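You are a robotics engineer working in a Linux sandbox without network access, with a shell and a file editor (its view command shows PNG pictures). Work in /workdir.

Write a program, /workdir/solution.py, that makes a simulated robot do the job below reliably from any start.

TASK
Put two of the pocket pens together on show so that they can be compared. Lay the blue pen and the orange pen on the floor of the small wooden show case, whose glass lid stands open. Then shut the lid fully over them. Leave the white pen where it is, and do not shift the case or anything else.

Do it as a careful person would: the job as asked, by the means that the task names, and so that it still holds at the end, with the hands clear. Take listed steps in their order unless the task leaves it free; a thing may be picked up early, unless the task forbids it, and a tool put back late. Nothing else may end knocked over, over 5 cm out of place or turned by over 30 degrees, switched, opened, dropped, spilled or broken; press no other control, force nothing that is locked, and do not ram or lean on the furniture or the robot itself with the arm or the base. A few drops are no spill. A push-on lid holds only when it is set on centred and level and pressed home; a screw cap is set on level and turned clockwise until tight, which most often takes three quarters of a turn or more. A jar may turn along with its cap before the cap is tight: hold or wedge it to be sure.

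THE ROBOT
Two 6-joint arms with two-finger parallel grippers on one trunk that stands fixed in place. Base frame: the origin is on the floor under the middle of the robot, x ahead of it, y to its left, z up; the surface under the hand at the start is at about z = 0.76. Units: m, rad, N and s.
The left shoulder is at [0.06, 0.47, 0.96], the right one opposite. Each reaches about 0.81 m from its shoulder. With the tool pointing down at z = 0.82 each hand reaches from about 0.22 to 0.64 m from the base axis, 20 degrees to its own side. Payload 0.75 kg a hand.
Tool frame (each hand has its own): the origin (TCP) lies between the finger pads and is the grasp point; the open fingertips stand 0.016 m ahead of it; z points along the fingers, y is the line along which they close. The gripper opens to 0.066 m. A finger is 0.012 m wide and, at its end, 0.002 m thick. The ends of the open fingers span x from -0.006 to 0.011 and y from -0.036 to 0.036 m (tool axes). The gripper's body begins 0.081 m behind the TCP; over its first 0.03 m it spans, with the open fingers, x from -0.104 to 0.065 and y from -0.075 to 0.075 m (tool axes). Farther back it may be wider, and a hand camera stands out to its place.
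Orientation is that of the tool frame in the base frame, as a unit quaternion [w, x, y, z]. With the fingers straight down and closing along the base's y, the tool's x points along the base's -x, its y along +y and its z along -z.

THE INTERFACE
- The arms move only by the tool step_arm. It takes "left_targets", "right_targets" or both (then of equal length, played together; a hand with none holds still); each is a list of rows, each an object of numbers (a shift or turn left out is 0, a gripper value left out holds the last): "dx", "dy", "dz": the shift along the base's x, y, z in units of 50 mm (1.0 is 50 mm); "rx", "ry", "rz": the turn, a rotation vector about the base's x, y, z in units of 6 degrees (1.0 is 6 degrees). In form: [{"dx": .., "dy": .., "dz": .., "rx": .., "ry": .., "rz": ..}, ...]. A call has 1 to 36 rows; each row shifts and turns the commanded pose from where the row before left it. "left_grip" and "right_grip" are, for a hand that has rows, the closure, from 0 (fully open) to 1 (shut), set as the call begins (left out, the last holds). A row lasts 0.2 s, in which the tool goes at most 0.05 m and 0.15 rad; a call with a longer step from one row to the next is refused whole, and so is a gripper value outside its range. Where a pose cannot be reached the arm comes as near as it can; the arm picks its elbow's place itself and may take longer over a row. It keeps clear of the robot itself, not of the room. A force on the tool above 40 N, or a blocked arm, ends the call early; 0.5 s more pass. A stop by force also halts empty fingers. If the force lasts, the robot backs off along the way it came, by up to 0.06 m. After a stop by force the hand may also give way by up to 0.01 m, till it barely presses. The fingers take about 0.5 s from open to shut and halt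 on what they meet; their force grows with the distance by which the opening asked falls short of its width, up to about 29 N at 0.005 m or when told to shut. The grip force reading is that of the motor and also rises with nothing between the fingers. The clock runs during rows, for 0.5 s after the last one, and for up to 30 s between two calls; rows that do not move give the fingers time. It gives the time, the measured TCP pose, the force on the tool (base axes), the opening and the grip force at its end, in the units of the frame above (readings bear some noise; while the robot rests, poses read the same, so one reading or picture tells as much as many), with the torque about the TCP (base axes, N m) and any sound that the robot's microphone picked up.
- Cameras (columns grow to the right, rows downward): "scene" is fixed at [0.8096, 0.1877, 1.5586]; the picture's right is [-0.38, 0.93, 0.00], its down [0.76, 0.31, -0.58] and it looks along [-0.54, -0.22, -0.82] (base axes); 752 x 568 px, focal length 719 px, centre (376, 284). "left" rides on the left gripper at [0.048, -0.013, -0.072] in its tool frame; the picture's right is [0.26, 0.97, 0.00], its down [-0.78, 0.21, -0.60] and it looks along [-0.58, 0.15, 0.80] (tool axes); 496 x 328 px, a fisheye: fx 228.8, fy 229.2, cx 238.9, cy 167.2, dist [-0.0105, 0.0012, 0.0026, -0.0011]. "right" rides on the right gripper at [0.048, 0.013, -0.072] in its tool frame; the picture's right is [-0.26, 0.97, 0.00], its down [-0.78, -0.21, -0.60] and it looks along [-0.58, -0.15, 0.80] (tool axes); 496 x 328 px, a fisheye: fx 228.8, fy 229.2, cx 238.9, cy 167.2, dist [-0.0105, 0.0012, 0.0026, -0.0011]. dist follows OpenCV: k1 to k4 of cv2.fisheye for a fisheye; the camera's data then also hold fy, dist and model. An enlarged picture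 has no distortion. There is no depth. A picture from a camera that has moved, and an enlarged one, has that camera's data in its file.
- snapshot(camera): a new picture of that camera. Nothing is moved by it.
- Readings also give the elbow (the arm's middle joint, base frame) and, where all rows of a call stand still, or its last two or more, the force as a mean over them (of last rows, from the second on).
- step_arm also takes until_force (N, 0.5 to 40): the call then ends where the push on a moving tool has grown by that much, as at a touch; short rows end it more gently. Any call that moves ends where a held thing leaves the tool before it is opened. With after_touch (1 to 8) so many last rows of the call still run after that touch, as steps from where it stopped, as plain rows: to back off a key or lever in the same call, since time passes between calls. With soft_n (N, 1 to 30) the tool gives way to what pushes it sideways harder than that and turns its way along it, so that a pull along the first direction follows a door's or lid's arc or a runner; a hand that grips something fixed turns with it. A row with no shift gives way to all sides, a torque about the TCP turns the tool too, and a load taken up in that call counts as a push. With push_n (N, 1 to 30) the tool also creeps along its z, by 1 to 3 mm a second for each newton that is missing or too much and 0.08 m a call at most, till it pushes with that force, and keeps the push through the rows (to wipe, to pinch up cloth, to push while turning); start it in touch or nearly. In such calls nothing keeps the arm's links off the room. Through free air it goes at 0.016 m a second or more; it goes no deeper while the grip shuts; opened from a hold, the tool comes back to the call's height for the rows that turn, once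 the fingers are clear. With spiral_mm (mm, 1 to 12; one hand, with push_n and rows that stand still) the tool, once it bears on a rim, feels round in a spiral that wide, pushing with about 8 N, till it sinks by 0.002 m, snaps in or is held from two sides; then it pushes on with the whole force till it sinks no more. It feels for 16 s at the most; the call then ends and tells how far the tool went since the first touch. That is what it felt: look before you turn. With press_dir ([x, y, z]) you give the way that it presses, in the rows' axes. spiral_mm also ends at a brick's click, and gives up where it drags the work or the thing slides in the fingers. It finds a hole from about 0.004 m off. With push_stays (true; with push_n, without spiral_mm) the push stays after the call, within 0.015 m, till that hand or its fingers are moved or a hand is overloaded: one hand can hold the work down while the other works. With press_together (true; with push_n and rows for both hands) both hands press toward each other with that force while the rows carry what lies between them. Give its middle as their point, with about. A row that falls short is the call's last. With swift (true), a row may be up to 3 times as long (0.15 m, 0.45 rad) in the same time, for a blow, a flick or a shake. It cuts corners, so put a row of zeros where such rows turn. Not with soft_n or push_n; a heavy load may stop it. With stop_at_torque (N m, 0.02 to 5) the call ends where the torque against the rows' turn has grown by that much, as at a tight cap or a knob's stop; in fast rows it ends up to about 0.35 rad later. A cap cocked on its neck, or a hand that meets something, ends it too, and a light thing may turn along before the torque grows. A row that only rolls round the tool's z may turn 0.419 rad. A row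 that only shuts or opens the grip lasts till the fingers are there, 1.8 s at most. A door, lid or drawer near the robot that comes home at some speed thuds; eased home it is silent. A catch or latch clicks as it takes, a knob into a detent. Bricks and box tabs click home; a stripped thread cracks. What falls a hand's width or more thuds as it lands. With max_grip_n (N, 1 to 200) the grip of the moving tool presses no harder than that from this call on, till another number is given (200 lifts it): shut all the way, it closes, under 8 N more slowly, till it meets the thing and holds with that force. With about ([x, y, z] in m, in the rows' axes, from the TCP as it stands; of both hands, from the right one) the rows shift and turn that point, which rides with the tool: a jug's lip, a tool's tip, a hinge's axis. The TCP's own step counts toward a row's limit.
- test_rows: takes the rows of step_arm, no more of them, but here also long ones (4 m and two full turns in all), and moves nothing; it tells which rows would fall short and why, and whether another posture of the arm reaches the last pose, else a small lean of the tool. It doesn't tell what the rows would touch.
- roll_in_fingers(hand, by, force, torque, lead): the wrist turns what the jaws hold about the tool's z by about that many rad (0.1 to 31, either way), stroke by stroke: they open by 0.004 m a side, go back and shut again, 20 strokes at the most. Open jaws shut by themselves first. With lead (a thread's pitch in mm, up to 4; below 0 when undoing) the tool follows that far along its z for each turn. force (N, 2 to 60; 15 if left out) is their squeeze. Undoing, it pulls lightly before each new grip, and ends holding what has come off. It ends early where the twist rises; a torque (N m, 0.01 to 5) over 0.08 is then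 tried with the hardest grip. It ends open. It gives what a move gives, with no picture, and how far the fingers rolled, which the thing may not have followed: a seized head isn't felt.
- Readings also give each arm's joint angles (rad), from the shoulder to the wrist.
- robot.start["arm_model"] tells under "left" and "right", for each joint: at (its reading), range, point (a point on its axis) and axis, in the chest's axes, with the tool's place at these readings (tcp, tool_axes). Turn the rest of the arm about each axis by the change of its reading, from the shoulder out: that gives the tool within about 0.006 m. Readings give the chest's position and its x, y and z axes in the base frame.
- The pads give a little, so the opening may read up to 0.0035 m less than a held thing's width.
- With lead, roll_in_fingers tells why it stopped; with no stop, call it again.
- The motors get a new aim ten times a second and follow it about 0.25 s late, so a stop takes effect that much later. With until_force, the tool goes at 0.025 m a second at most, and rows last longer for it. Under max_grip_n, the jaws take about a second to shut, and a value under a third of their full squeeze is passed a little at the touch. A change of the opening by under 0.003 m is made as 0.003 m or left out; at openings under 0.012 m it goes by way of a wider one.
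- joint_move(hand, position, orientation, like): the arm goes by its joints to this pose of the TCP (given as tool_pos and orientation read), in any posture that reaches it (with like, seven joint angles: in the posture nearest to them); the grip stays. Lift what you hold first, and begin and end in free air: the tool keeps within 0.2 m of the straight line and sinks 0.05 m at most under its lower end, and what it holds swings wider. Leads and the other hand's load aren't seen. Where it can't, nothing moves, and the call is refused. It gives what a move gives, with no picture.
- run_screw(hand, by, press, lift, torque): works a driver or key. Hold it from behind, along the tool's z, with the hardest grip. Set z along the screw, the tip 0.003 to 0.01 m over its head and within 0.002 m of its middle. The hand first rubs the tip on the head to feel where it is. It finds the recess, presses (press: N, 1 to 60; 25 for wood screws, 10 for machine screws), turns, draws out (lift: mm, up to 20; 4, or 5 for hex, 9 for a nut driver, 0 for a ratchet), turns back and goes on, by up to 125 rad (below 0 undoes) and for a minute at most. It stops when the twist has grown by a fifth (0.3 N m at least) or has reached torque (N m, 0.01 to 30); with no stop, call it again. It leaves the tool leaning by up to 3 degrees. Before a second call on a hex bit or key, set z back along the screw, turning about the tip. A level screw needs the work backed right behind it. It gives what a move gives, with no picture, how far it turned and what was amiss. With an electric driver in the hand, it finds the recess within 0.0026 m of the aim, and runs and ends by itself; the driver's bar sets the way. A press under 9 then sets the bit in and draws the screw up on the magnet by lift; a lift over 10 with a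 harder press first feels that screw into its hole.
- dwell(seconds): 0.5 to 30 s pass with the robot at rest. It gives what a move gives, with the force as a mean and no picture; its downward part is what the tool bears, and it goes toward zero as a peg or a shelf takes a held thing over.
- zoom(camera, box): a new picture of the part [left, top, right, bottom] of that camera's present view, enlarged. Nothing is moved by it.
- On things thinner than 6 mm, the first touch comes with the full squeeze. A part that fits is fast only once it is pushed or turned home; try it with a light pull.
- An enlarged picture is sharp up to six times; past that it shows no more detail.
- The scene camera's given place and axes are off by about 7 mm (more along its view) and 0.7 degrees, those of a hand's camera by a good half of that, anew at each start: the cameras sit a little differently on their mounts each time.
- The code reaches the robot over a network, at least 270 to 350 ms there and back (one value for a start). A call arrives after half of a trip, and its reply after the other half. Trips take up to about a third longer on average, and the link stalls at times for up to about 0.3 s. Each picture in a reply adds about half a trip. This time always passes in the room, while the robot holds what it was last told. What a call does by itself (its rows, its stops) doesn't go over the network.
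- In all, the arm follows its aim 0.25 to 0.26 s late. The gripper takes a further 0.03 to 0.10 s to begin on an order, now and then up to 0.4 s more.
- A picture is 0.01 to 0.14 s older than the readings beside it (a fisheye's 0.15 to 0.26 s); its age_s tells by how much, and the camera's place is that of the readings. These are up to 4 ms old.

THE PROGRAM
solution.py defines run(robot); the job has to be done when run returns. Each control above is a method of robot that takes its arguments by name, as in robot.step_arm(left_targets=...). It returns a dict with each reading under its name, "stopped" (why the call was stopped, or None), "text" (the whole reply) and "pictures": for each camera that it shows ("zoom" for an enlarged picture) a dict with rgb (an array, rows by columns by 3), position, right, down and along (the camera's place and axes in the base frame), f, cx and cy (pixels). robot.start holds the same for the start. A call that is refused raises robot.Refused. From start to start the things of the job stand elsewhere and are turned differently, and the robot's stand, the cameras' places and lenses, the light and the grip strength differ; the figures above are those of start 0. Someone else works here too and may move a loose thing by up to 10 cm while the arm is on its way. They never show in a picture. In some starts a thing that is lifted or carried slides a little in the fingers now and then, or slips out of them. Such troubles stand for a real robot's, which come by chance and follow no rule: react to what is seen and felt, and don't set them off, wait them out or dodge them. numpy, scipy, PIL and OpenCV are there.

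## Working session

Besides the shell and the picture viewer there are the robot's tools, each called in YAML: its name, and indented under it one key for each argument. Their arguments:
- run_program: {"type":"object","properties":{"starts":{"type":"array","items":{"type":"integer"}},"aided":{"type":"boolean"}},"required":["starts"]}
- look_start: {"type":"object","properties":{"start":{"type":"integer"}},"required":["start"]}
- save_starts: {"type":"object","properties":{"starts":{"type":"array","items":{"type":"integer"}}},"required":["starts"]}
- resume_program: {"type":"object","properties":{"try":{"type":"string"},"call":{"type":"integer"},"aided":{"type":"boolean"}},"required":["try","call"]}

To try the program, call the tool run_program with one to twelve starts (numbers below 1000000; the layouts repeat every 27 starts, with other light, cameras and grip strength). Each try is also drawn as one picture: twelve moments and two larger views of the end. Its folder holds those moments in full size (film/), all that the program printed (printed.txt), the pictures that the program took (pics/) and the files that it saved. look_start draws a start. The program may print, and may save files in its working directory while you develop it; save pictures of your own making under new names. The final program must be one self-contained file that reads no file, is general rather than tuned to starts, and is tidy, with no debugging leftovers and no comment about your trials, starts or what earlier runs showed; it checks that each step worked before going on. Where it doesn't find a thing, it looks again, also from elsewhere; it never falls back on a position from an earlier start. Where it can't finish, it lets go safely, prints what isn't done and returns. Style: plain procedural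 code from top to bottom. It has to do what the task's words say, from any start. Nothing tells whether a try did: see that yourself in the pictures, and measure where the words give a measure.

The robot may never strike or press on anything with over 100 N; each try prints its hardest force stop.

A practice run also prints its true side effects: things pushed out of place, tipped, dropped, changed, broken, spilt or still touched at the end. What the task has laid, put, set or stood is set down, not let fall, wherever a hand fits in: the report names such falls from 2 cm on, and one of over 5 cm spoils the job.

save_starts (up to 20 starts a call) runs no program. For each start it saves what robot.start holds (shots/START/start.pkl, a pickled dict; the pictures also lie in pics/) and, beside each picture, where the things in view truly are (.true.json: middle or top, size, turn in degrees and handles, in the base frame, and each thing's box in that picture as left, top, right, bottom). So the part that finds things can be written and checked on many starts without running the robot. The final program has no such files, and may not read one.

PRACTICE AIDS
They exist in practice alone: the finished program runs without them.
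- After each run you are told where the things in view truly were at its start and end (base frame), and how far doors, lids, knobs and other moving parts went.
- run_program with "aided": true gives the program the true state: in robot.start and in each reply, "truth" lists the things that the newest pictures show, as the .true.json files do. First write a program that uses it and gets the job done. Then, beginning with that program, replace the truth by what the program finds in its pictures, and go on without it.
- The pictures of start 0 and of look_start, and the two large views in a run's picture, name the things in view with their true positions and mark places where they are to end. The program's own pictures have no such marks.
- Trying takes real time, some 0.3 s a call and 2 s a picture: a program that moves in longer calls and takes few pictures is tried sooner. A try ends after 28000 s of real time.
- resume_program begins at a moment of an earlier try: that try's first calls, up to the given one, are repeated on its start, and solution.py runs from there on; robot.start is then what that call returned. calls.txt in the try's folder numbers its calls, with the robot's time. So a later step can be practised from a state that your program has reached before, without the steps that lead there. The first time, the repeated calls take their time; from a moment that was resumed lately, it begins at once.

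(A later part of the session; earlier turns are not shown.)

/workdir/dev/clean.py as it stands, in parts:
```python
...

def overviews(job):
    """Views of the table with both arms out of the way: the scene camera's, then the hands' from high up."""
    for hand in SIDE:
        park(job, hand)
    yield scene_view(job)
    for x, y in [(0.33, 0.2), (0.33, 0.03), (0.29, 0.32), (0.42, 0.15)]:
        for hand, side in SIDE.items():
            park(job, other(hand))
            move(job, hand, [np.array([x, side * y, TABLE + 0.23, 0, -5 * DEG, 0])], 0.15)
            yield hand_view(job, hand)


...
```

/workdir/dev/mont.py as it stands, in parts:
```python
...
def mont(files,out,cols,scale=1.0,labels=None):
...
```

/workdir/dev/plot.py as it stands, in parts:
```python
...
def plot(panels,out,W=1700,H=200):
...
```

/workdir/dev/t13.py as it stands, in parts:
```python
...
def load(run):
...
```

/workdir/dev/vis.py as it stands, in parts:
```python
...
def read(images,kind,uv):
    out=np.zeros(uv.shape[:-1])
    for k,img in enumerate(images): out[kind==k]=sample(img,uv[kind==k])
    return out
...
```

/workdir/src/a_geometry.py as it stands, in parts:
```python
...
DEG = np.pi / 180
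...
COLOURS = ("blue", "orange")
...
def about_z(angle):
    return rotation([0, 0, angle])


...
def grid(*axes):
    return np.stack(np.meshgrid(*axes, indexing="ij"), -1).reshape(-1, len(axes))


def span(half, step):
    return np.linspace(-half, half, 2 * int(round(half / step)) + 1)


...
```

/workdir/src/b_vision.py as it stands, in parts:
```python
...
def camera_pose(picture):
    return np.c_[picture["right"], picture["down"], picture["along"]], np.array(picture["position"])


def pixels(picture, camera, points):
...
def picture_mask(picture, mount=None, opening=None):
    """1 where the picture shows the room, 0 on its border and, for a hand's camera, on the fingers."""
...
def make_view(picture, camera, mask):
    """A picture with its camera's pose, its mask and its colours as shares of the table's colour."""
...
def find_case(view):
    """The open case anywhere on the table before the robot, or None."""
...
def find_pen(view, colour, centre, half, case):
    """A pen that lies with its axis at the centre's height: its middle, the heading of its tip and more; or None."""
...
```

```bash
cd /workdir; cat src/z_debug.py; cat dev/ed.py; cat dev/mkdrop.py; cat dev/t9.py; ls dev; ls
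```

```text
# ======== DEBUG ========
import pickle as _pk, time as _tm
np.set_printoptions(precision=1, suppress=True, linewidth=220)
_D = dict(views=[], job=None, truth={}, n=0)
def _wrap(name, after):
    f = globals()[name]
    def g(*a, **k):
        if a and isinstance(a[0], dict) and 'robot' in a[0]: _D['job'] = a[0]
        r = f(*a, **k); after(r, *a, **k); return r
    globals()[name] = g
def _p(*a):
    s = ' '.join(map(str, a)); open('dbg.txt', 'a').write(f"{_D['job']['reply']['t']:6.1f} " + s + '\n')
def _pose(p): return f"{p[:3]*1000} {np.round(p[3:]/DEG,1)}"
def _T(n): return _D['truth'].get(n)
def _rel(job, name):
    t, c = _T(name), _T('show case')
    return None if t is None or c is None else np.r_[(np.array(t['centre']) - [*c['centre'][:2], TABLE]) * 1000, t['yaw'], t.get('tilt', 0)]
def _hv(v, job, hand):
    import inspect
    tag = [f.function for f in inspect.stack()[2:5] if f.function != 'g'][:2]
    _D['views'].append(dict(tag=tag, hand=hand, view={k: x for k, x in v.items() if k not in ('shares',)}, reply={k: x for k, x in job['reply'].items() if k != 'pictures'},
                            arm={k: x for k, x in job[hand].items() if k != 'brightest'}, case=job['case'] and dict(job['case']), pens=dict(job['pens']), truth=dict(_D['truth'])))
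    _p('view', len(_D['views']) - 1, hand, tag, 'mount', job[hand]['mount_points'], (job[hand]['mount'][1] - job[hand]['given_mount'][1]) * 1000)
_wrap('hand_view', _hv)
def _mv(r, job, hand, poses, *a, **k):
    R = job['reply']; snd = R.get('sound') or R.get('sounds') or ''
    _p('  move', hand[0], len(poses), _pose(poses[-1]), 'err', _pose(present_pose(job, hand) - poses[-1]), 'F', R[hand + '_contact_force'], 'op', R[hand + '_opening'], snd, '|'.join(l for l in R['text'].split('\n') if 'sound' in l or 'short' in l))
_wrap('move', _mv)
_wrap('touch_down', lambda r, job, hand, pose: _p('touch', round(r * 1000, 1)))
_wrap('set_opening', lambda r, job, hand, o: None if o else _p('grip', job['reply'][hand + '_opening'], job['reply'][hand + '_grasp_force']))
_wrap('calibrate', lambda r, job, hand, v, half: _p('calibrate', r, job[hand]['shift'] * 1000, rotation_vector(job[hand]['turn']) / DEG))
def _fp(p, view, colour, *a):
    job = _D['job']
    if p is None or not job['case']: return _p('find', colour, p and 'ok')
    _p('find', colour, (p['centre'] - job['case']['origin']) * 1000, round(p['heading'] / DEG), {k: round(float(x), 2) for k, x in p.items() if k not in ('centre', 'heading')}, 'true', _rel(job, colour + ' slider pen'))
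_wrap('find_pen', _fp)
_wrap('plan_grip', lambda r, job, hand, colour: _p('plan', hand, colour, round(r[0] * 1000, 1), np.array(r[1][:3]) / DEG, round(r[1][3], 3)))
def _ch(r, job, hand, colour):
    place, axes = true_tool(job, hand); hold = job[hand]['hold']
    _p('hold', round(hold['offset'] * 1000, 1), hold['tip'], 'est', (place + axes @ held_pen(hold)[0] - job['case']['origin']) * 1000, 'true', _rel(job, colour + ' slider pen'))
_wrap('check_hold', _ch)
_wrap('lid_stages', lambda r, job, hand, tilts: _D.setdefault('tilts', {}).update({id(r): (tilts / DEG, r)}))
_wrap('plan_lid', lambda r, job, hand: _p('lidplan', hand, round(r[0] * 1000, 1), _D.pop('tilts')[id(r[1])][0]))
_wrap('pick_up', lambda r, job, *a: _p('picked', _pose(job[a[0]]['hold']['pose'])))
_wrap('shut_lid', lambda r, job, hand: _p('lid', job['case']['lid'] / DEG, (_T('show case lid') or {}).get('now')))
def _fc(c, view):
    job = _D['job']; b = job.get('case')
    _p('case', c and (c['origin'] * 1000).round(1), c and b and ((c['origin'] - b['origin']) * 1000, round(rotation_vector(c['axes'] @ b['axes'].T)[2] / DEG, 1)))
_wrap('find_case', _fc)
_run = run
def run(robot):
    import traceback, builtins
    class R:
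        Refused = robot.Refused
        start = robot.start
        def __getattr__(self, n):
            def f(**k):
                r = getattr(robot, n)(**k)
                for t in r.get('truth') or []: _D['truth'][t['name']] = t
                _D.setdefault('calls', []).append((n, k, {a: b for a, b in r.items() if a not in ('pictures', 'text')}))
                if r.get('stopped'): _p('STOPPED', r['stopped'])
                return r
            return f
    for t in robot.start.get('truth') or []: _D['truth'][t['name']] = t
    _D['job'] = dict(reply=robot.start)
    globals()['print'] = lambda *a: (_p('PRINT', *a), builtins.print(*a))
    try: _run(R())
    except Exception: builtins.print(traceback.format_exc()[-900:])
    _pk.dump(({a: b for a, b in robot.start.items() if a != 'pictures'}, _D['calls']), open('calls.pkl', 'wb'))
    _pk.dump(_D['views'], open('views.pkl', 'wb'))
def sub(f,a,b):
    f='/workdir/src/'+{'g':'a_geometry','v':'b_vision','c':'c_arms','d':'d_task','z':'z_debug'}[f]+'.py'
    s=open(f).read(); assert s.count(a)==1,(f,a,s.count(a)); open(f,'w').write(s.replace(a,b))
def rep(f,a,b,new):
    f='/workdir/src/'+{'g':'a_geometry','v':'b_vision','c':'c_arms','d':'d_task','z':'z_debug'}[f]+'.py'
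    s=open(f).read(); i=s.index(a); j=s.index(b,i+1) if b else len(s); open(f,'w').write(s[:i]+new+s[j:])
"""dev only: solution.py = debug build + a staged drop, to exercise the recovery"""
import pickle,sys
S={}
for a in sys.argv[1:]:
    s,col,x,y,h=a.split(','); st=pickle.load(open(f'shots/{s}/start.pkl','rb'))
    S[str(st['left_tool_pos'])]=(col,float(x)/1000,float(y)/1000,float(h))
open('solution.py','a').write(f'''
_S={S!r}
_lay=lay_in_case
def lay_in_case(job, hand, colour):
    sc=_S.get(str(job['robot'].start['left_tool_pos']))
    if not sc or sc[0]!=colour or _D.get('dropped'): return _lay(job, hand, colour)
    _D['dropped']=True; hold=job[hand]['hold']
    settle(job, hand, [raised(hold['pose'], CARRY_HEIGHT)], 0.05, 0.003)
    spot=case_pose(job, hand, [sc[1], SIDE[hand]*sc[2], 0], hold['pose'][4], 0); spot[3]+=SIDE[hand]*sc[3]*DEG
    travel(job, hand, raised(on_support(spot, hold['offset']), CARRY_HEIGHT), load_points(hold), 0.08, 0.003)
    set_opening(job, hand, 0.02); move(job, hand, [raised(present_pose(job, hand), 0.02)]); set_opening(job, hand, 0)
    raise RuntimeError('staged drop')
''')
import pickle,json,sys,time,numpy as np,cv2
exec(open('src/a_geometry.py').read()+open('src/b_vision.py').read())
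np.set_printoptions(precision=1,suppress=True,linewidth=200)
for s in range(int(sys.argv[1]),int(sys.argv[2])):
    st=pickle.load(open(f'shots/{s}/start.pkl','rb')); pic=st['pictures']['scene']
    T={t['name']:t for t in json.load(open(f'shots/{s}/pics/000_scene.true.json'))['things']}
    t0=time.time(); v=make_view(pic,camera_pose(pic),picture_mask(pic)); case=find_case(v); t1=time.time()
    if case is None: out='NO CASE'; d=np.zeros(2)
    else: d=(case['origin']-T['show case']['centre'])[:2]; out=f"case {d*1000} {rotation_vector(case['axes'])[2]/DEG:.1f}"
    for col in ['blue','orange','white']:
        p=find_pen(v,col,np.array([.42,0,.7655]),(.24,.42),case); t=T.get(col+' slider pen')
        if p is None or t is None: out+=f' | {col} {p is not None} {t is not None}'; continue
        out+=f" | {((p['centre']-t['centre'])[:2]-d)*1000} {wrap(p['heading']-t['yaw']*DEG,np.pi if col=='white' else 2*np.pi)/DEG:.0f}"
        if col!='white': out+=f" c{p['contrast']:.2f} s{p['scale']:.2f} m{p['misfit']:.2f}"
    print(s,f'{t1-t0:.1f} {time.time()-t1:.1f}',out)
an1.py
an2.py
an3.py
an4.py
build.sh
clean.py
cs.py
ds.pkl
ds.py
e1.py
e2.py
ed.py
kin.py
lg.sh
lib0.py
m1.png
m2.png
m3.png
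mkdrop.py
mont.py
mv.py
mvd.py
o9.txt
plot.py
sm.py
summ.py
t1.py
t10.py
t11.py
t12.py
t13.py
t14.py
t15.py
t16.py
t17.py
t18.py
t19.py
t2.py
t20.py
t21.py
t22.py
t23.py
t24.py
t25.py
t26.py
t27.py
t3.py
t4.py
t5.py
t6.py
t7.py
t8.py
t9.py
vis.py
dev
pics
runs
shots
solution.py
src
start0
```

```bash
cd /workdir; python3 dev/t9.py 0 40; ls runs | tail -20; nproc
```

```text
0 0.6 4.7 case [-0.5  0.5] -0.3 | [-1.6  1.1] 1 c0.25 s0.98 m0.07 | [3.5 0.9] -1 c0.21 s0.96 m0.16 | [-5.5  3.5] 0
1 0.9 4.6 case [ 6.  -3.8] 0.5 | [-4.3  4.2] 1 c0.30 s0.96 m0.07 | [ 1.7 -1. ] 1 c0.28 s1.00 m0.07 | [-12.    4.8] 0
2 0.6 4.6 case [-12.5   9.5] 0.7 | [-0.3  0.1] 0 c0.19 s0.96 m0.05 | [1.7 0.9] 0 c0.21 s0.94 m0.19 | [-7.5  2.5] 0
3 0.8 4.6 case [  5.  -15.3] 0.1 | [1.4 2.5] 0 c0.28 s1.00 m0.10 | [ 0.3 -3.1] -0 c0.25 s1.02 m0.07 | [31.   5.3] 6
4 0.6 4.7 case [-4.9  1. ] -0.2 | [2.7 2.2] -1 c0.18 s0.98 m0.10 | [2.7 2.1] -2 c0.20 s0.98 m0.12 | [ 160.9 -284. ] -78
5 0.6 4.7 case [-4.7  9.3] 0.0 | [ 2.7 -1.7] -0 c0.28 s0.98 m0.07 | [1.4 2.5] 0 c0.23 s1.00 m0.07 | [-7.3  3.7] 0
6 0.6 4.7 case [-10.1   6.1] -0.4 | [1.3 1.8] -2 c0.25 s1.00 m0.07 | [ 3.  -3.6] 1 c0.27 s0.98 m0.05 | [-5.9  6.9] 0
7 0.8 4.7 case [-9.2 -2.9] 0.2 | [-2.6 -2.8] 1 c0.31 s0.98 m0.10 | [0.5 0.9] 1 c0.29 s0.98 m0.08 | [-288.8 -257.1] -90
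8 0.7 4.6 case [-16.6   3.2] -0.2 | [ 1.8 -0.1] -0 c0.25 s0.98 m0.06 | [ 1.5 -1.6] -0 c0.22 s0.98 m0.06 | [-5.4  4.8] 0
9 0.7 4.7 case [-11.9  12.1] -0.1 | [2.3 1.9] 1 c0.29 s1.00 m0.14 | [ 2.9 -1.6] -1 c0.26 s0.98 m0.10 | [-8.1  1.9] -6
10 0.7 4.6 case [  5.7 -29.2] 0.7 | [-0.9  2.8] 1 c0.21 s1.00 m0.06 | [ 3.6 -2.3] 1 c0.29 s1.00 m0.09 | [-5.7  5.2] 0
11 0.6 4.7 case [-2.3 -2.2] 0.1 | [ 2.1 -1.4] 0 c0.28 s0.98 m0.16 | [7.  1.4] 1 c0.25 s0.96 m0.04 | [-5.7 -3.8] 0
12 0.6 4.7 case [-11.2   0.1] 0.2 | [ 1.2 -0. ] 0 c0.29 s0.98 m0.13 | [ 4.  -0.1] 1 c0.29 s0.98 m0.07 | [-7.8  1.9] 0
13 0.6 4.6 case [-5.6  4.3] -0.3 | [-1.1 -1.1] -0 c0.24 s0.96 m0.15 | [ 6.2 -0.8] 0 c0.16 s0.96 m0.12 | [-6.4 -2.3] 0
14 0.9 4.5 case [-4.9 11.7] 0.2 | [ 2.2 -0. ] -1 c0.26 s0.98 m0.07 | [0.2 3. ] 1 c0.29 s1.00 m0.03 | [-25.1   2.3] 0
15 0.6 4.5 case [ 1.1 -6.9] -1.1 | [ 4.3 -2.9] -0 c0.29 s0.98 m0.05 | [ 1.5 -1.5] 1 c0.25 s0.96 m0.10 | [ 0.9 -4.1] -6
16 0.6 4.7 case [2.9 1.2] 0.1 | [ 1.7 -0.9] -0 c0.26 s0.98 m0.07 | [ 1.3 -2.2] 0 c0.28 s0.98 m0.05 | [-0.9  2.8] 0
17 0.9 4.7 case [-4.8  3.5] -0.2 | [-0.4  1.7] -0 c0.28 s1.00 m0.11 | [-0.3  7.6] 0 c0.27 s1.12 m0.11 | [ 104.8 -349.5] -90
18 0.5 4.8 case [ -3.4 -10. ] 0.0 | [1.9 0.7] -0 c0.22 s0.98 m0.08 | [-1.9 -1.4] -1 c0.25 s1.00 m0.06 | [-6.6  2. ] 0
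19 0.5 4.8 case [ 8.9 22.4] -0.3 | [ 2.2 -1.3] -0 c0.21 s0.96 m0.12 | [0.1 3. ] 0 c0.27 s0.96 m0.08 | [ -82.9 -184.4] -84
20 0.6 4.8 case [-11.8   6.5] -0.1 | [-12.3  -5.6] -4 c0.19 s0.76 m0.10 | [6.1 2.3] 0 c0.20 s0.98 m0.06 | [-10.2  -2.5] -6
21 0.6 4.6 case [-4.2 17.1] -0.9 | [-0.1  5.3] 1 c0.25 s1.02 m0.08 | [ 2.9 -6.4] -0 c0.26 s1.02 m0.08 | [-5.8  7.9] 0
22 0.5 4.7 case [-9.1  1.8] 0.2 | [ 3.5 -0.5] -0 c0.25 s0.98 m0.08 | [ 2.5 -0. ] -0 c0.28 s1.00 m0.05 | [-6.9  2.2] 0
23 1.0 4.6 case [ 4.  11.9] 0.3 | [0.6 1.7] 1 c0.22 s0.98 m0.08 | [-2.4 -1.6] 2 c0.25 s0.98 m0.05 | [-2.  -0.9] 0
24 0.6 4.6 case [-14.6   9.7] -0.2 | [4.2 0.8] -0 c0.29 s1.02 m0.04 | [ 4.8 -4.5] -1 c0.28 s1.02 m0.04 | [ 164.6 -437.7] 78
25 0.6 4.6 case [-14.9 -14.5] 0.1 | [ 3.4 -0.3] -0 c0.23 s0.96 m0.06 | [0.7 1.1] -0 c0.21 s1.02 m0.05 | [-5.1  1.5] 0
26 0.6 4.5 case [-7.7 18.7] -0.2 | [-2.3  2.3] -1 c0.25 s0.94 m0.08 | [ 5.8 -5.6] 0 c0.26 s1.00 m0.07 | [-6.3  8.3] 0
27 0.5 4.6 case [-7.6 -7.2] 0.4 | [ 2.6 -7.8] 1 c0.20 s0.96 m0.05 | [6.5 4.1] -0 c0.28 s0.96 m0.06 | [ 171.6 -146.8] 84
28 0.6 4.6 case [-0.7  9.6] 0.6 | [ 0.2 -0.2] 1 c0.29 s0.96 m0.10 | [2.3 2. ] -0 c0.25 s0.96 m0.10 | [-7.3  1.4] 0
29 0.6 4.6 case [-8.8 -0.3] -0.7 | [0.9 0.3] -1 c0.23 s0.96 m0.05 | [ 4.  -1.6] 0 c0.26 s0.98 m0.09 | [-5.2  4.3] 0
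30 0.5 4.5 case [10.2 -8.7] 0.3 | [-0.7 -2.4] -0 c0.24 s0.96 m0.09 | [3.1 3.2] -0 c0.28 s0.98 m0.08 | [-6.2 -3.3] 0
31 0.7 4.7 case [ 7.6 -5.8] -0.0 | [1.  0.4] -0 c0.25 s0.98 m0.08 | [3.1 0.6] -1 c0.23 s0.96 m0.09 | [-3.6  2.8] 0
32 0.9 4.8 case [5.6 6.6] -0.4 | [-1.6  0.3] -1 c0.29 s1.00 m0.07 | [-2.8 -1.8] -1 c0.28 s0.98 m0.06 | [-143.6  132.4] -90
33 0.9 4.7 case [8.6 6.3] -0.5 | [ 0.3 -1.4] -2 c0.30 s0.98 m0.07 | [ 0.4 -2.2] 0 c0.28 s1.00 m0.06 | [-6.6  2.7] 0
34 0.6 4.8 case [-4.9 10.7] -0.3 | [2.  1.1] 0 c0.28 s1.00 m0.11 | [1.2 0.1] -0 c0.26 s0.98 m0.11 | [-5.1  1.3] -6
35 0.7 4.8 case [-16.3   9.3] -0.1 | [0.9 0.7] -1 c0.23 s0.98 m0.05 | [ 3.9 -6.6] -0 c0.13 s0.98 m0.10 | [ 166.3 -471.3] 84
36 0.9 4.6 case [-4.   0.2] 0.4 | [-0.6 -1.9] 0 c0.29 s0.98 m0.12 | [-1.9  4.7] 0 c0.21 s0.98 m0.12 | [ 152.  -270.2] 84
37 0.9 4.7 case [-1.5  9.1] 0.4 | [ 2.4 -0.8] 0 c0.23 s0.98 m0.04 | [-4.1  2.2] 1 c0.28 s1.02 m0.07 | [-2.5 -1.1] 0
38 0.5 4.6 case [-10.4 -12.7] 0.1 | [8.2 0.6] 0 c0.31 s0.98 m0.08 | [ 5.2 -3.2] -0 c0.30 s1.02 m0.03 | [-3.6  2.7] 0
39 0.6 4.6 case [-0.7 -6.6] 0.0 | [ 0.3 -1.9] 1 c0.30 s0.98 m0.12 | [5.3 1.5] 2 c0.28 s1.00 m0.06 | [-8.3 -3.4] 0
009_start7
010_start0
010_start11
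010_start13
010_start22
010_start24
010_start7
011_start10
011_start12
011_start14
011_start24
011_start5
011_start9
012_start12
013_start12
013_start15
013_start16
013_start17
013_start18
013_start20
2
```

```bash
cd /workdir; cat dev/mv.py dev/t11.py dev/lg.sh dev/sm.py; for s in 12 15; do echo == $s; grep -v "  move" runs/013_start$s/dbg.txt | cut -c1-220 | sed -n 1,70p; done
```

```text
import pickle,sys,numpy as np,cv2
sys.path.insert(0,'dev'); from mont import mont
exec(open('dev/clean.py').read())
ims=[];lab=[]
for spec in sys.argv[3:]:
    run,_,ids=spec.partition(':'); V=pickle.load(open(f'runs/{run}/views.pkl','rb'))
    for i in ([int(a) for a in ids.split(',')] if ids else range(len(V))):
        d=V[i]; v=d['view']; im=v['rgb'].copy(); m=picture_mask(v,d['arm']['mount'],d['reply'][d['hand']+'_opening'])
        e=cv2.morphologyEx(m.astype(np.uint8),cv2.MORPH_GRADIENT,np.ones((2,2),np.uint8))>0; im[e]=(im[e]*.5+[0,100,0]).astype(np.uint8)
        ims.append(im); lab.append(f"{run[4:]} {i} {d['hand'][0]} {d['tag'][0]}")
mont(ims,'dev/m1.png',int(sys.argv[1]),float(sys.argv[2]),lab)
import pickle,sys,numpy as np,cv2
sys.path.insert(0,'dev'); from mont import mont
exec(open('dev/clean.py').read())
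ims=[];lab=[]
for spec in sys.argv[1:]:
  run,ids,col=spec.split(':'); V=pickle.load(open(f'runs/{run}/views.pkl','rb'))
  for i in map(int,ids.split(',')):
    d=V[i]; v=d['view']; v=make_view(v,v['camera'],v['mask'])
    pen=d['pens'][col]
    ims.append(v['rgb']); lab.append(f'{i}')
    al,ac=span(.085,.0004),span(.02,.0004)
    places=pen['centre']+0.003*UP+al[None,:,None]*level(pen['heading'])+ac[:,None,None]*level(pen['heading']+np.pi/2)
    uv=pixels(v,v['camera'],places)
    s=np.stack([sample(v['rgb'][...,k].astype(float),uv) for k in range(3)],-1)
    t=sample(colour_image(v,col),uv)*600; m=sample(v['mask'],uv)*255
    im=np.zeros((328,496,3)); im[:101,:len(al)]=s; im[105:206,:len(al)]=t[...,None]; im[210:311,:len(al)]=m[...,None]
    ims.append(im.astype(np.uint8)); lab.append('')
mont(ims,'dev/m1.png',4,0.75,lab)
#!/bin/bash
# lg.sh run t0 t1 [grep -v pattern]
awk -v a=$2 -v b=$3 '$1>=a && $1<=b' /workdir/runs/$1/dbg.txt | grep -v -E "${4:-plan }" | sed -E "s/np.float64//g; s/ mount .*//; s/['{}]//g; s/ +/ /g; s/\[ /[/g; s/scale: /s/; s/seen: /v/; s/misfit: /m/; s/contrast: /c/; s/([0-9]\.[0-9]{4})[0-9]+/\1/g" | cut -c1-170
"""summary of runs: case shifts, pens, retries, move errors"""
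import pickle,sys,re,numpy as np,glob
for run in sorted(sum([glob.glob('runs/'+a+'*') for a in sys.argv[1:]],[])):
    L=open(run+'/dbg.txt').read().split('\n'); out=[]
    st,calls=pickle.load(open(run+'/calls.pkl','rb')); c0=last=None
    for n,k,r in calls:
        t={t['name']:t for t in r.get('truth') or []}.get('show case')
        if not t: continue
        c=np.r_[np.array(t['centre'][:2])*1000,t['yaw']]
        if c0 is None: c0=last=c
        if np.abs(c-last).max()>1.1: out.append(f"case@{r['t']:.0f}s {np.round(c-c0).astype(int)}"); last=c
    E=np.array([[float(x) for x in re.search(r'err \[(.*?)\]',l).group(1).split()] for l in L if ' move ' in l])
    lifts=[re.search(r'err \[(.*?)\]',l).group(1).split() for i,l in enumerate(L) if ' move ' in l and i>0 and ' hold ' in L[i-1] and 'op 0.02' in l]
    print(run[5:],f"t{calls[-1][2]['t']:.0f} n{len(calls)}",'err50/90',np.percentile(np.linalg.norm(E,axis=1),[50,90]).round(1),'touch',[l.split()[-1] for l in L if ' touch ' in l],'lift',lifts,*out)
    for l in L:
        if ('PRINT' in l and 'Both pens' not in l) or 'STOPPED' in l: print('     ',l[:200])
== 12
   5.9 case [433.6  50.2 760. ] None
   5.9 find orange [ -82.7 -208.2    5.5] 307 {'scale': 0.98, 'seen': 1.0, 'misfit': 0.07, 'contrast': 0.29} true [ -87. -208.    5.  -54.    0.]
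   5.9 find blue [ 38.1 165.5   5.5] 231 {'scale': 0.98, 'seen': 1.0, 'misfit': 0.12, 'contrast': 0.29} true [  37.  166.    5. -129.    0.]
   5.9 plan left blue 21.2 [-128.5    5.     0. ] 0.01
   5.9 plan right blue -398.4 [51.5 30.   0. ] 0.025
   5.9 case [433.8  50.2 760. ] (array([ 0.2, -0. ,  0. ]), np.float64(-0.0))
  15.6 view 0 left ['go_over_case', 'inspect_case'] mount 58 [-0.  -1.4  2.1]
  15.6 calibrate True [-9.6  4.   6.7] [-6.2  3.8  6.9]
  15.6 find blue None
  15.6 find orange None
  15.6 plan left blue 21.2 [-128.5    5.     0. ] 0.01
  15.6 plan right blue -403.7 [ 51.5  30.  -10. ] 0.025
  15.6 plan left blue 21.2 [-128.5    5.     0. ] 0.01
  20.4 view 1 left ['look_for_pen', 'pick_up'] mount 58 [-0.  -1.4  2.1]
  20.4 find blue [ 32.9 168.2   5.5] 231 {'scale': 1.02, 'seen': 1.0, 'misfit': 0.12, 'contrast': 0.28} true [  37.  166.    5. -129.    0.]
  20.4 find white [131.9 229.7   5.5] 0 {} true [ -2. 240.   5.   0.   0.]
  20.4 plan left blue 21.2 [-128.9    5.     0. ] 0.01
  26.6 view 2 left ['look_for_pen', 'pick_up'] mount 58 [-0.  -1.4  2.1]
  26.6 find blue [ 34.9 165.9   5.5] 230 {'scale': 1.04, 'seen': 1.0, 'misfit': 0.04, 'contrast': 0.28} true [  37.  166.    5. -129.    0.]
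  34.0 touch 3.3
  35.5 grip 0.0109 27.7
  35.5 picked [475.1 224.5 780.5] [-129.8    5.     0.1]
  46.5 grip 0.0 22.1
  46.5 PRINT Trying again: staged drop
  55.6 find blue [-51.8  49.    5.5] 101 {'scale': 1.0, 'seen': 1.0, 'misfit': 0.08, 'contrast': 0.07} true [-40.  36.  23. -90. 164.]
  55.6 plan left blue 13.3 [-78.7   5.   10. ] -0.005
  55.6 plan right blue 13.0 [101.3  30.  -10. ] 0.01
  55.6 case [434.7  50.  760. ] (array([ 1.2, -0.2,  0. ]), np.float64(-0.1))
  63.2 view 3 left ['go_over_case', 'inspect_case'] mount 58 [-0.  -1.4  2.1]
  63.2 calibrate True [-11.5   5.    4.2] [-6.4  4.   6.6]
  63.2 find blue [-38.3  34.   11.1] 270 {'scale': 0.92, 'seen': 1.0, 'misfit': 0.06, 'contrast': 0.17} true [-40.  36.  23. -90. 164.]
  63.2 find orange None
  63.2 plan left blue -9.7 [-89.5   5.   20. ] 0.01
  63.2 plan right blue -16.1 [ 90.5  22.  -20. ] 0.01
  63.2 plan left blue -9.7 [-89.5   5.   20. ] 0.01
  66.9 view 4 left ['look_for_pen', 'pick_up'] mount 58 [-0.  -1.4  2.1]
  66.9 find blue [-28.7  18.5  11.1] 263 {'scale': 0.94, 'seen': 1.0, 'misfit': 0.06, 'contrast': 0.16} true [-40.  36.  23. -90. 164.]
  66.9 find white [106.1 -64.3  11.1] 114 {} true [ -2. 240.   5.   0.   0.]
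  66.9 plan left blue 1.3 [-96.9   5.    0. ] 0.01
  70.2 view 5 left ['look_for_pen', 'pick_up'] mount 58 [-0.  -1.4  2.1]
  70.2 find blue [-39.7  36.7  11.1] 273 {'scale': 0.92, 'seen': 1.0, 'misfit': 0.08, 'contrast': 0.17} true [-40.  36.  23. -90. 164.]
  70.2 find white [ 67.4 -99.5  11.1] 108 {} true [ -2. 240.   5.   0.   0.]
  70.2 plan left blue 2.4 [-86.9   5.   20. ] 0.01
  73.6 view 6 left ['look_for_pen', 'pick_up'] mount 58 [-0.  -1.4  2.1]
  73.6 find blue [-26.3  17.8  11.1] 262 {'scale': 0.94, 'seen': 1.0, 'misfit': 0.08, 'contrast': 0.16} true [-40.  36.  23. -90. 164.]
  73.6 find white [105.   11.4  11.1] 0 {} true [ -2. 240.   5.   0.   0.]
  73.6 plan left blue 8.0 [-97.7   5.    0. ] 0.01
  76.9 view 7 left ['look_for_pen', 'pick_up'] mount 58 [-0.  -1.4  2.1]
  76.9 find blue [-39.9  36.9  11.1] 274 {'scale': 0.92, 'seen': 1.0, 'misfit': 0.09, 'contrast': 0.17} true [-40.  36.  23. -90. 164.]
  76.9 find white [ 70.9 -99.2  11.1] 102 {} true [ -2. 240.   5.   0.   0.]
  82.7 view 8 left ['look_for_pen', 'pick_up'] mount 58 [-0.  -1.4  2.1]
  82.7 find blue [-36.6  36.3  11.1] 268 {'scale': 0.96, 'seen': 1.0, 'misfit': 0.06, 'contrast': 0.18} true [-40.  36.  23. -90. 164.]
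  85.0 view 9 left ['look_for_pen', 'pick_up'] mount 58 [-0.  -1.4  2.1]
  85.0 find blue [-38.7  36.5  11.1] 269 {'scale': 0.94, 'seen': 1.0, 'misfit': 0.08, 'contrast': 0.16} true [-40.  36.  23. -90. 164.]
  91.3 touch 19.8
  91.3 PRINT Trying again: the fingers came down on something beside the blue pen
  93.4 plan left blue -12.4 [ 89.2   5.  -10. ] 0.01
  93.4 plan right blue -14.8 [ 89.2  22.  -20. ] 0.01
  93.4 case [433.6  49.7 760. ] (array([ 0. , -0.5,  0. ]), np.float64(0.4))
  97.9 view 10 left ['go_over_case', 'inspect_case'] mount 58 [-0.  -1.4  2.1]
  97.9 calibrate True [-11.7   6.3   4.6] [-6.3  3.9  6.5]
  97.9 find blue [-38.8  37.   11.1] 271 {'scale': 1.02, 'seen': 0.9, 'misfit': 0.05, 'contrast': 0.18} true [-40.  35.  23. -90. 164.]
  97.9 find orange None
  97.9 plan left blue -6.6 [-89.1   5.   20. ] 0.01
  97.9 plan right blue -14.3 [ 90.9  22.  -20. ] 0.01
  97.9 plan left blue -6.6 [-89.1   5.   20. ] 0.01
 101.5 view 11 left ['look_for_pen', 'pick_up'] mount 58 [-0.  -1.4  2.1]
 101.5 find blue [-27.5  16.5  11.1] 263 {'scale': 0.94, 'seen': 1.0, 'misfit': 0.06, 'contrast': 0.16} true [-40.  35.  23. -90. 164.]
 101.5 find white [107.3  13.3  11.1] 0 {} true [ -2. 240.   5.   0.   0.]
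 101.5 plan left blue 5.5 [-97.2   5.    0. ] 0.025
== 15
   5.5 case [381.2 -75.9 760. ] None
   5.5 find blue [-64.2 166.    5.5] 186 {'scale': 0.98, 'seen': 1.0, 'misfit': 0.04, 'contrast': 0.29} true [ -68.  169.    5. -173.    0.]
   5.5 find orange [  47.4 -178.5    5.5] 240 {'scale': 0.96, 'seen': 1.0, 'misfit': 0.1, 'contrast': 0.25} true [  46. -177.    5. -121.    0.]
   5.5 plan left blue 18.6 [-173.5   22.     0. ] 0.01
   5.5 plan right blue 17.3 [ 6.5 15.  10. ] 0.01
   5.5 case [381.1 -75.9 760. ] (array([-0.1, -0. , -0. ]), np.float64(-0.1))
  16.1 view 0 left ['go_over_case', 'inspect_case'] mount 58 [-1.1 -1.4 -5.2]
  16.1 calibrate True [ -1.4 -11.1   2.4] [-2.7  0.5 -1.4]
  16.1 find blue None
  16.1 find orange [  50.5 -144.5   11.1] 70 {'scale': 0.76, 'seen': 1.0, 'misfit': 0.54, 'contrast': 0.06} true [  46. -177.    5. -121.    0.]
  16.1 plan left blue 18.9 [-173.5   22.     0. ] 0.01
  16.1 plan right blue 15.7 [ 6.5  5.  20. ] 0.01
  16.1 plan left blue 18.9 [-173.5   22.     0. ] 0.01
  21.5 view 1 left ['look_for_pen', 'pick_up'] mount 58 [-1.1 -1.4 -5.2]
  21.5 find blue [-76.3 172.2   5.5] 185 {'scale': 1.04, 'seen': 1.0, 'misfit': 0.09, 'contrast': 0.18} true [ -68.  169.    5. -173.    0.]
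  21.5 find white [-16.6 241.1   5.5] 174 {} true [ -2. 240.   5.   0.   0.]
  21.5 plan left blue 18.9 [-174.5   22.     0. ] 0.01
  28.8 view 2 left ['look_for_pen', 'pick_up'] mount 58 [-1.1 -1.4 -5.2]
  28.8 find blue [-74.5 171.4   5.5] 185 {'scale': 1.04, 'seen': 1.0, 'misfit': 0.03, 'contrast': 0.2} true [ -68.  169.    5. -173.    0.]
  35.9 touch 3.6
  37.3 grip 0.011 30.2
  37.3 picked [322.6  96.  781.8] [-175.1   21.6    0.2]
  51.8 grip 0.0 23.7
  51.8 PRINT Trying again: staged drop
  62.5 find blue [-28.4  86.9   5.5] 290 {'scale': 1.02, 'seen': 1.0, 'misfit': 0.07, 'contrast': 0.2} true [-15.  71.  31. -70.   0.]
  62.5 plan left blue 19.1 [-70.2  30.    0. ] 0.01
  62.5 plan right blue 9.4 [-70.2   5.   20. ] 0.025
  62.5 case [381.2 -75.8 760. ] (array([ 0. ,  0.1, -0. ]), np.float64(-0.1))
  70.6 view 3 left ['go_over_case', 'inspect_case'] mount 58 [-1.1 -1.4 -5.2]
  70.6 calibrate True [ -1.5 -10.5   1.6] [-2.9  0.5 -1.7]
  70.6 find blue [-9.7 65.8 11.1] 289 {'scale': 1.1, 'seen': 0.72, 'misfit': 0.02, 'contrast': 0.18} true [-15.  71.  31. -70.   0.]
  70.6 find orange [  63.2 -101.1   11.1] 257 {'scale': 1.34, 'seen': 1.0, 'misfit': 0.32, 'contrast': 0.07} true [  46. -177.    5. -121.    0.]
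  70.6 plan left blue 9.6 [-70.7  30.    0. ] 0.025
  70.6 plan right blue 11.9 [109.3  15.  -20. ] 0.025
  76.7 case [381.  -75.9 760. ] (array([-0.2,  0. , -0. ]), np.float64(-0.1))
  81.6 view 4 right ['go_over_case', 'inspect_case'] mount 58 [-0.8 -1.4 -2.2]
  81.6 calibrate True [ 2.1 -8.3 -0.3] [-2.2 -1.2  5. ]
  81.6 find blue [-11.4  95.3  11.1] 288 {'scale': 1.2, 'seen': 1.0, 'misfit': 0.02, 'contrast': 0.23} true [-15.  71.  31. -70.   0.]
  81.6 find orange None
  81.6 plan left blue 20.7 [-71.8  22.    0. ] 0.01
  81.6 plan right blue 10.9 [108.2   5.  -10. ] -0.005
  87.6 case [381.2 -75.9 760. ] (array([-0.,  0., -0.]), np.float64(-0.1))
  93.6 view 5 left ['go_over_case', 'inspect_case'] mount 58 [-1.1 -1.4 -5.2]
  93.6 calibrate True [ -1.9 -10.7   1.8] [-2.9  0.5 -1.9]
  93.6 find blue [-9.5 65.2 11.1] 289 {'scale': 1.08, 'seen': 0.71, 'misfit': 0.02, 'contrast': 0.16} true [-15.  71.  31. -70.   0.]
  93.6 find orange [  62.7 -105.5   11.1] 257 {'scale': 1.34, 'seen': 0.99, 'misfit': 0.32, 'contrast': 0.07} true [  46. -177.    5. -121.    0.]
  93.6 plan left blue 9.0 [-71.1  30.    0. ] 0.025
  93.6 plan right blue 11.8 [108.9  15.  -20. ] 0.025
  99.7 case [381.2 -75.9 760. ] (array([-0.,  0.,  0.]), np.float64(-0.1))
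 104.7 view 6 right ['go_over_case', 'inspect_case'] mount 58 [-0.8 -1.4 -2.2]
 104.7 calibrate True [ 2.4 -8.5 -0.6] [-2.2 -1.3  5. ]
 104.7 find blue [-10.6  95.5  11.1] 288 {'scale': 1.2, 'seen': 1.0, 'misfit': 0.02, 'contrast': 0.24} true [-15.  71.  31. -70.   0.]
 104.7 find orange None
 104.7 plan left blue 20.7 [-72.  22.   0.] 0.01
 104.7 plan right blue 11.0 [108.   5. -10.] -0.005
 110.6 case [381.1 -75.9 760. ] (array([-0.1,  0. , -0. ]), np.float64(-0.1))
 116.3 view 7 left ['go_over_case', 'inspect_case'] mount 58 [-1.1 -1.4 -5.2]
 116.3 calibrate True [ -1.3 -10.4   1.7] [-3.   0.5 -1.7]
 116.3 find blue [-9.2 64.9 11.1] 289 {'scale': 1.08, 'seen': 0.75, 'misfit': 0.02, 'contrast': 0.18} true [-15.  71.  31. -70.   0.]
 116.3 find orange [  62.7 -103.5   11.1] 257 {'scale': 1.34, 'seen': 1.0, 'misfit': 0.3, 'contrast': 0.07} true [  46. -177.    5. -121.    0.]
 116.3 plan left blue 7.2 [-71.  30. -10.] 0.025
 116.3 plan right blue 12.0 [109.  15. -20.] 0.025
 122.4 case [381.2 -75.9 760. ] (array([-0.,  0., -0.]), np.float64(-0.0))
 127.4 view 8 right ['go_over_case', 'inspect_case'] mount 58 [-0.8 -1.4 -2.2]
 127.4 calibrate True [ 1.9 -8.5 -0.9] [-2.1 -1.6  5. ]
 127.4 find blue [-10.9  94.8  11.1] 288 {'scale': 1.2, 'seen': 1.0, 'misfit': 0.02, 'contrast': 0.23} true [-15.  71.  31. -70.   0.]
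 127.4 find orange None
 127.4 plan left blue 20.7 [-71.9  22.    0. ] 0.01
 127.4 plan right blue 10.5 [108.1   5.  -10. ] -0.005
 133.2 case [381.2 -75.9 760. ] (array([ 0.,  0., -0.]), np.float64(-0.2))
```

```bash
cd /workdir; python3 dev/mv.py 3 1.0 013_start12:3,4,5,8 013_start15:3,4
```

```text
(no output)
```

View /workdir/dev/m1.png

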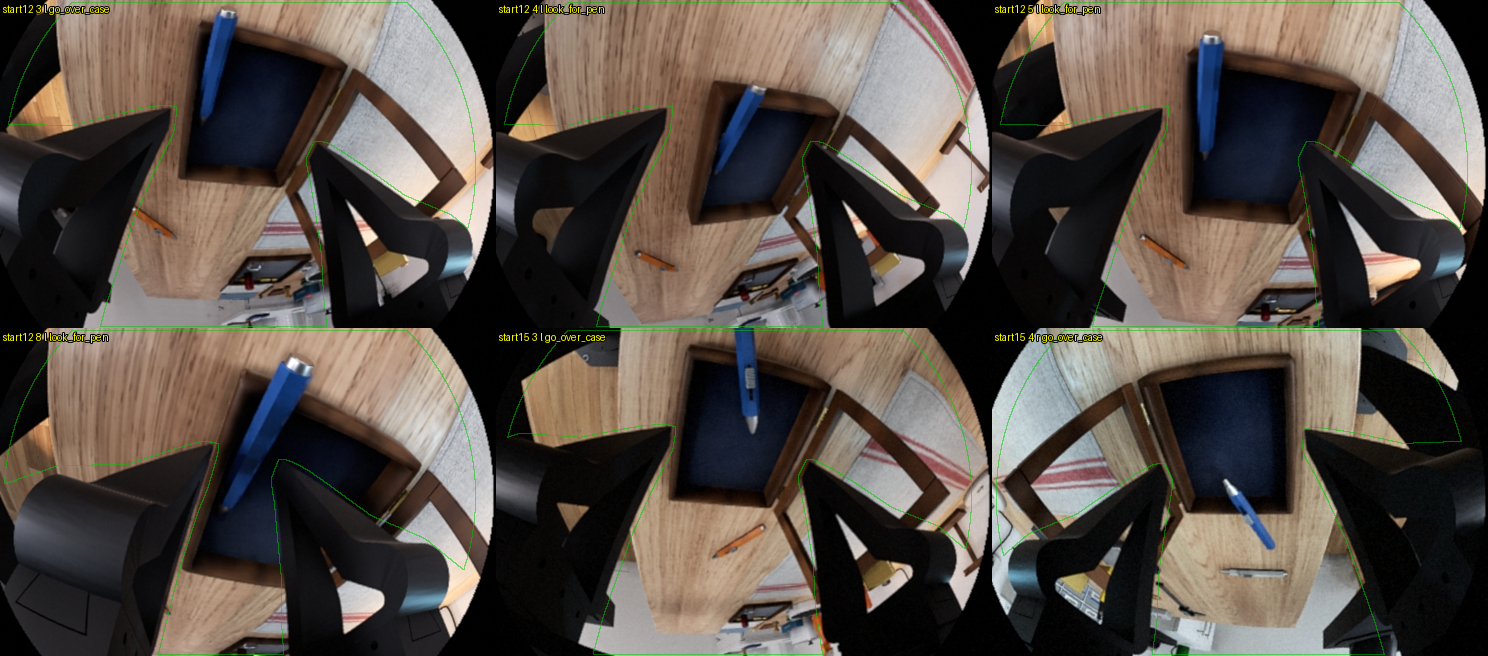

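```bash
cd /workdir; cat > dev/t30.py <<'E'
"""true vs phantom statistics of find_pen in wide searches"""
import pickle,json,sys,glob,numpy as np,cv2
exec(open('src/a_geometry.py').read()+open('src/b_vision.py').read())
out=[]
def go(tag,v,case,T,d):
    for col in COLOURS:
        t=T.get(col+' slider pen')
        if t is None: continue
        c=np.array(t['centre'])+d
        for blank in (0,1):
            w=dict(v)
            if blank:
                m=v['mask'].copy(); P=c+grid(span(.06,.01),span(.012,.012),[0])@about_z(t['yaw']*DEG).T
                uv=np.round(pixels(v,v['camera'],P)).astype(np.int32); cv2.fillConvexPoly(m,cv2.convexHull(uv),0); w['mask']=cv2.erode(m,np.ones((5,5),np.uint8))
            p=find_pen(w,col,np.array([.42,0,.7655]),(.24,.42),case)
            if p is None: out.append((tag,col,blank,None)); continue
            ok=np.linalg.norm((p['centre']-c)[:2])<.04
            out.append((tag,col,blank,(ok,p['contrast'],p['scale'],p['misfit'],p['seen'],*p['centre'][:2])))
            if not ok: break
if sys.argv[1]=='scene':
    for s in range(40):
        st=pickle.load(open(f'shots/{s}/start.pkl','rb')); pic=st['pictures']['scene']
        T={t['name']:t for t in json.load(open(f'shots/{s}/pics/000_scene.true.json'))['things']}
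        v=make_view(pic,camera_pose(pic),picture_mask(pic)); case=find_case(v)
        go(s,v,case,T,np.r_[(case['origin']-T['show case']['centre'])[:2],0])
else:
    for run in sorted(glob.glob('runs/01[013]*')):
        V=pickle.load(open(run+'/views.pkl','rb')); n=0
        for i,d in enumerate(V):
            if d['tag'][0] not in('overviews','survey') and not (d['tag'][0]=='go_over_case' and i==0) and i!=1: continue
            if not d['case'] or 'show case' not in d['truth']: continue
            v=d['view']; v=make_view(v,v['camera'],v['mask'])
            go((run[5:],i,d['tag'][0]),v,d['case'],d['truth'],np.r_[(d['case']['origin']-d['truth']['show case']['centre'])[:2],0])
pickle.dump(out,open(f'/tmp/t30_{sys.argv[1]}.pkl','wb'))
E
(OMP_NUM_THREADS=1 python3 dev/t30.py scene &  OMP_NUM_THREADS=1 python3 dev/t30.py hand; wait); cat > dev/t31.py <<'E'
import pickle,numpy as np,matplotlib; matplotlib.use('Agg'); import matplotlib.pyplot as plt
f,ax=plt.subplots(2,2,figsize=(13,10))
for r,k in enumerate(['scene','hand']):
    O=pickle.load(open(f'/tmp/t30_{k}.pkl','rb')); print(k,len(O),sum(o[3] is None for o in O))
    for col in('blue','orange'):
        A=np.array([o[3] for o in O if o[3] and o[1]==col])
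        for ok,m in((1,'o'),(0,'x')):
            B=A[A[:,0]==ok]; ax[r,0].plot(B[:,1],B[:,3],m,c=col); ax[r,1].plot(B[:,2],B[:,3],m,c=col)
    ax[r,0].set_xlabel(k+' contrast'); ax[r,1].set_xlabel('scale'); ax[r,0].set_ylabel('misfit')
plt.tight_layout(); plt.savefig('dev/m2.png',dpi=80)
E
python3 dev/t31.py
```

```text
Traceback (most recent call last):
  File "/workdir/dev/t31.py", line 1, in <module>
    import pickle,numpy as np,matplotlib; matplotlib.use('Agg'); import matplotlib.pyplot as plt
    ^^^^^^^^^^^^^^^^^^^^^^^^^^^^^^^^^^^^
ModuleNotFoundError: No module named 'matplotlib'
```

```bash
cd /workdir; cat > dev/t31.py <<'E'
import pickle,numpy as np
np.set_printoptions(precision=2,suppress=True,linewidth=200)
for r,k in enumerate(['scene','hand']):
    O=pickle.load(open(f'/tmp/t30_{k}.pkl','rb')); print(k,len(O),'none',sum(o[3] is None for o in O),'none unblanked',sum(o[3] is None and not o[2] for o in O))
    for col in('blue','orange'):
        A=[o for o in O if o[3] and o[1]==col]
        q=lambda o:o[3][1]-o[3][3]-.5*abs(o[3][2]-1)
        T=sorted([o for o in A if o[3][0]],key=q); F=sorted([o for o in A if not o[3][0]],key=q,reverse=True)
        print(' ',col,len(T),len(F))
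        for o in T[:5]: print('    T',o[0],o[2],np.array(o[3][1:]),round(q(o),2))
        for o in F[:7]: print('    F',o[0],o[2],np.array(o[3][1:]),round(q(o),2))
E
python3 dev/t31.py
```

```text
scene 160 none 64 none unblanked 0
  blue 40 2
    T 20 0 [0.19 0.76 0.1  1.   0.31 0.19] -0.02
    T 4 0 [0.18 0.98 0.1  1.   0.39 0.12] 0.07
    T 13 0 [0.24 0.96 0.15 1.   0.51 0.13] 0.07
    T 19 0 [0.21 0.96 0.12 1.   0.48 0.26] 0.08
    T 11 0 [0.28 0.98 0.16 1.   0.48 0.21] 0.11
    F 35 1 [ 0.07  1.08  0.2   1.    0.28 -0.03] -0.17
    F 18 1 [ 0.06  1.16  0.22  1.    0.39 -0.07] -0.24
  orange 40 14
    T 2 0 [ 0.21  0.94  0.19  1.    0.47 -0.17] -0.01
    T 35 0 [ 0.13  0.98  0.1   1.    0.37 -0.18] 0.02
    T 13 0 [ 0.16  0.96  0.12  1.    0.42 -0.18] 0.02
    T 0 0 [ 0.21  0.96  0.16  1.    0.47 -0.2 ] 0.02
    T 36 0 [ 0.21  0.98  0.12  1.    0.35 -0.14] 0.08
    F 6 1 [0.16 1.12 0.06 1.   0.19 0.42] 0.03
    F 24 1 [0.08 1.12 0.03 1.   0.18 0.46] -0.01
    F 36 1 [ 0.08  1.08  0.06  1.    0.53 -0.24] -0.02
    F 35 1 [0.07 1.1  0.07 1.   0.18 0.42] -0.05
    F 3 1 [0.08 0.94 0.14 1.   0.4  0.19] -0.09
    F 1 1 [ 0.14  0.9   0.2   1.    0.57 -0.29] -0.11
    F 23 1 [ 0.08  1.2   0.15  1.    0.61 -0.1 ] -0.17
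hand 129 none 68 none unblanked 21
  blue 18 4
    T ('013_start18', 1, 'look_for_pen') 0 [0.23 1.   0.19 1.   0.51 0.13] 0.04
    T ('013_start15', 1, 'look_for_pen') 0 [0.17 1.04 0.09 1.   0.3  0.1 ] 0.06
    T ('010_start13', 1, 'look_for_pen') 0 [0.25 1.02 0.17 1.   0.51 0.13] 0.06
    T ('010_start0', 1, 'look_for_pen') 0 [0.22 1.   0.15 1.   0.48 0.21] 0.07
    T ('011_start24', 1, 'look_for_pen') 0 [0.22 0.96 0.11 1.   0.44 0.15] 0.09
    F ('010_start24', 0, 'go_over_case') 0 [0.15 1.   0.03 1.   0.47 0.12] 0.12
    F ('011_start24', 0, 'go_over_case') 0 [0.14 1.   0.04 1.   0.47 0.12] 0.1
    F ('013_start20', 1, 'look_for_pen') 1 [0.07 1.2  0.01 0.67 0.34 0.06] -0.04
    F ('011_start10', 0, 'go_over_case') 0 [0.07 0.76 0.95 1.   0.41 0.08] -0.99
  orange 25 14
    T ('010_start24', 1, 'look_for_pen') 0 [ 0.08  1.34  0.5   1.    0.37 -0.13] -0.59
    T ('011_start12', 1, 'look_for_pen') 0 [ 0.09  0.76  0.52  1.    0.36 -0.18] -0.55
    T ('011_start24', 1, 'look_for_pen') 0 [ 0.09  1.34  0.35  1.    0.37 -0.11] -0.43
    T ('010_start11', 1, 'look_for_pen') 0 [ 0.1   0.76  0.3   1.    0.4  -0.11] -0.32
    T ('013_start12', 1, 'look_for_pen') 0 [ 0.08  1.02  0.26  1.    0.35 -0.15] -0.19
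    F ('011_start12', 0, 'go_over_case') 0 [ 0.24  0.88  0.02  0.58  0.35 -0.08] 0.16
    F ('013_start12', 0, 'go_over_case') 0 [ 0.25  0.84  0.01  0.63  0.35 -0.08] 0.15
    F ('010_start22', 0, 'go_over_case') 0 [ 0.17  0.82  0.03  1.    0.4  -0.14] 0.05
    F ('011_start14', 1, 'look_for_pen') 0 [0.06 0.98 0.03 0.67 0.24 0.02] 0.03
    F ('011_start10', 0, 'go_over_case') 1 [ 0.08  1.1   0.1   1.    0.38 -0.06] -0.07
    F ('013_start20', 1, 'look_for_pen') 0 [0.1  1.1  0.2  0.98 0.24 0.16] -0.14
    F ('013_start16', 0, 'go_over_case') 1 [ 0.08  1.34  0.11  1.    0.66 -0.43] -0.21
```

```bash
cd /workdir; ls runs/013_start17 runs/013_start17/pics | head -30; cat > dev/t32.py <<'E'
import sys,glob,cv2; sys.path.insert(0,'dev'); from mont import mont
from PIL import Image; import numpy as np
fs=sorted(glob.glob('runs/013_start17/pics/*scene.png'))[:2]+[f'shots/{s}/pics/000_scene.png' for s in (33,3,7,14,36,23,32)]
mont([np.array(Image.open(f).convert('RGB')) for f in fs],'dev/m1.png',3,0.6,[f[:20] for f in fs])
E
python3 dev/t32.py
```

```text
runs/013_start17:
calls.pkl
calls.txt
dbg.txt
film
film.png
pics
printed.txt
solution.py
views.pkl

runs/013_start17/pics:
000_left.json
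000_left.png
000_right.json
000_right.png
000_scene.json
000_scene.png
004_scene.json
004_scene.png
007_left.json
007_left.png
008_scene.json
008_scene.png
011_left.json
011_left.png
013_left.json
013_left.png
018_left.json
018_left.png
```

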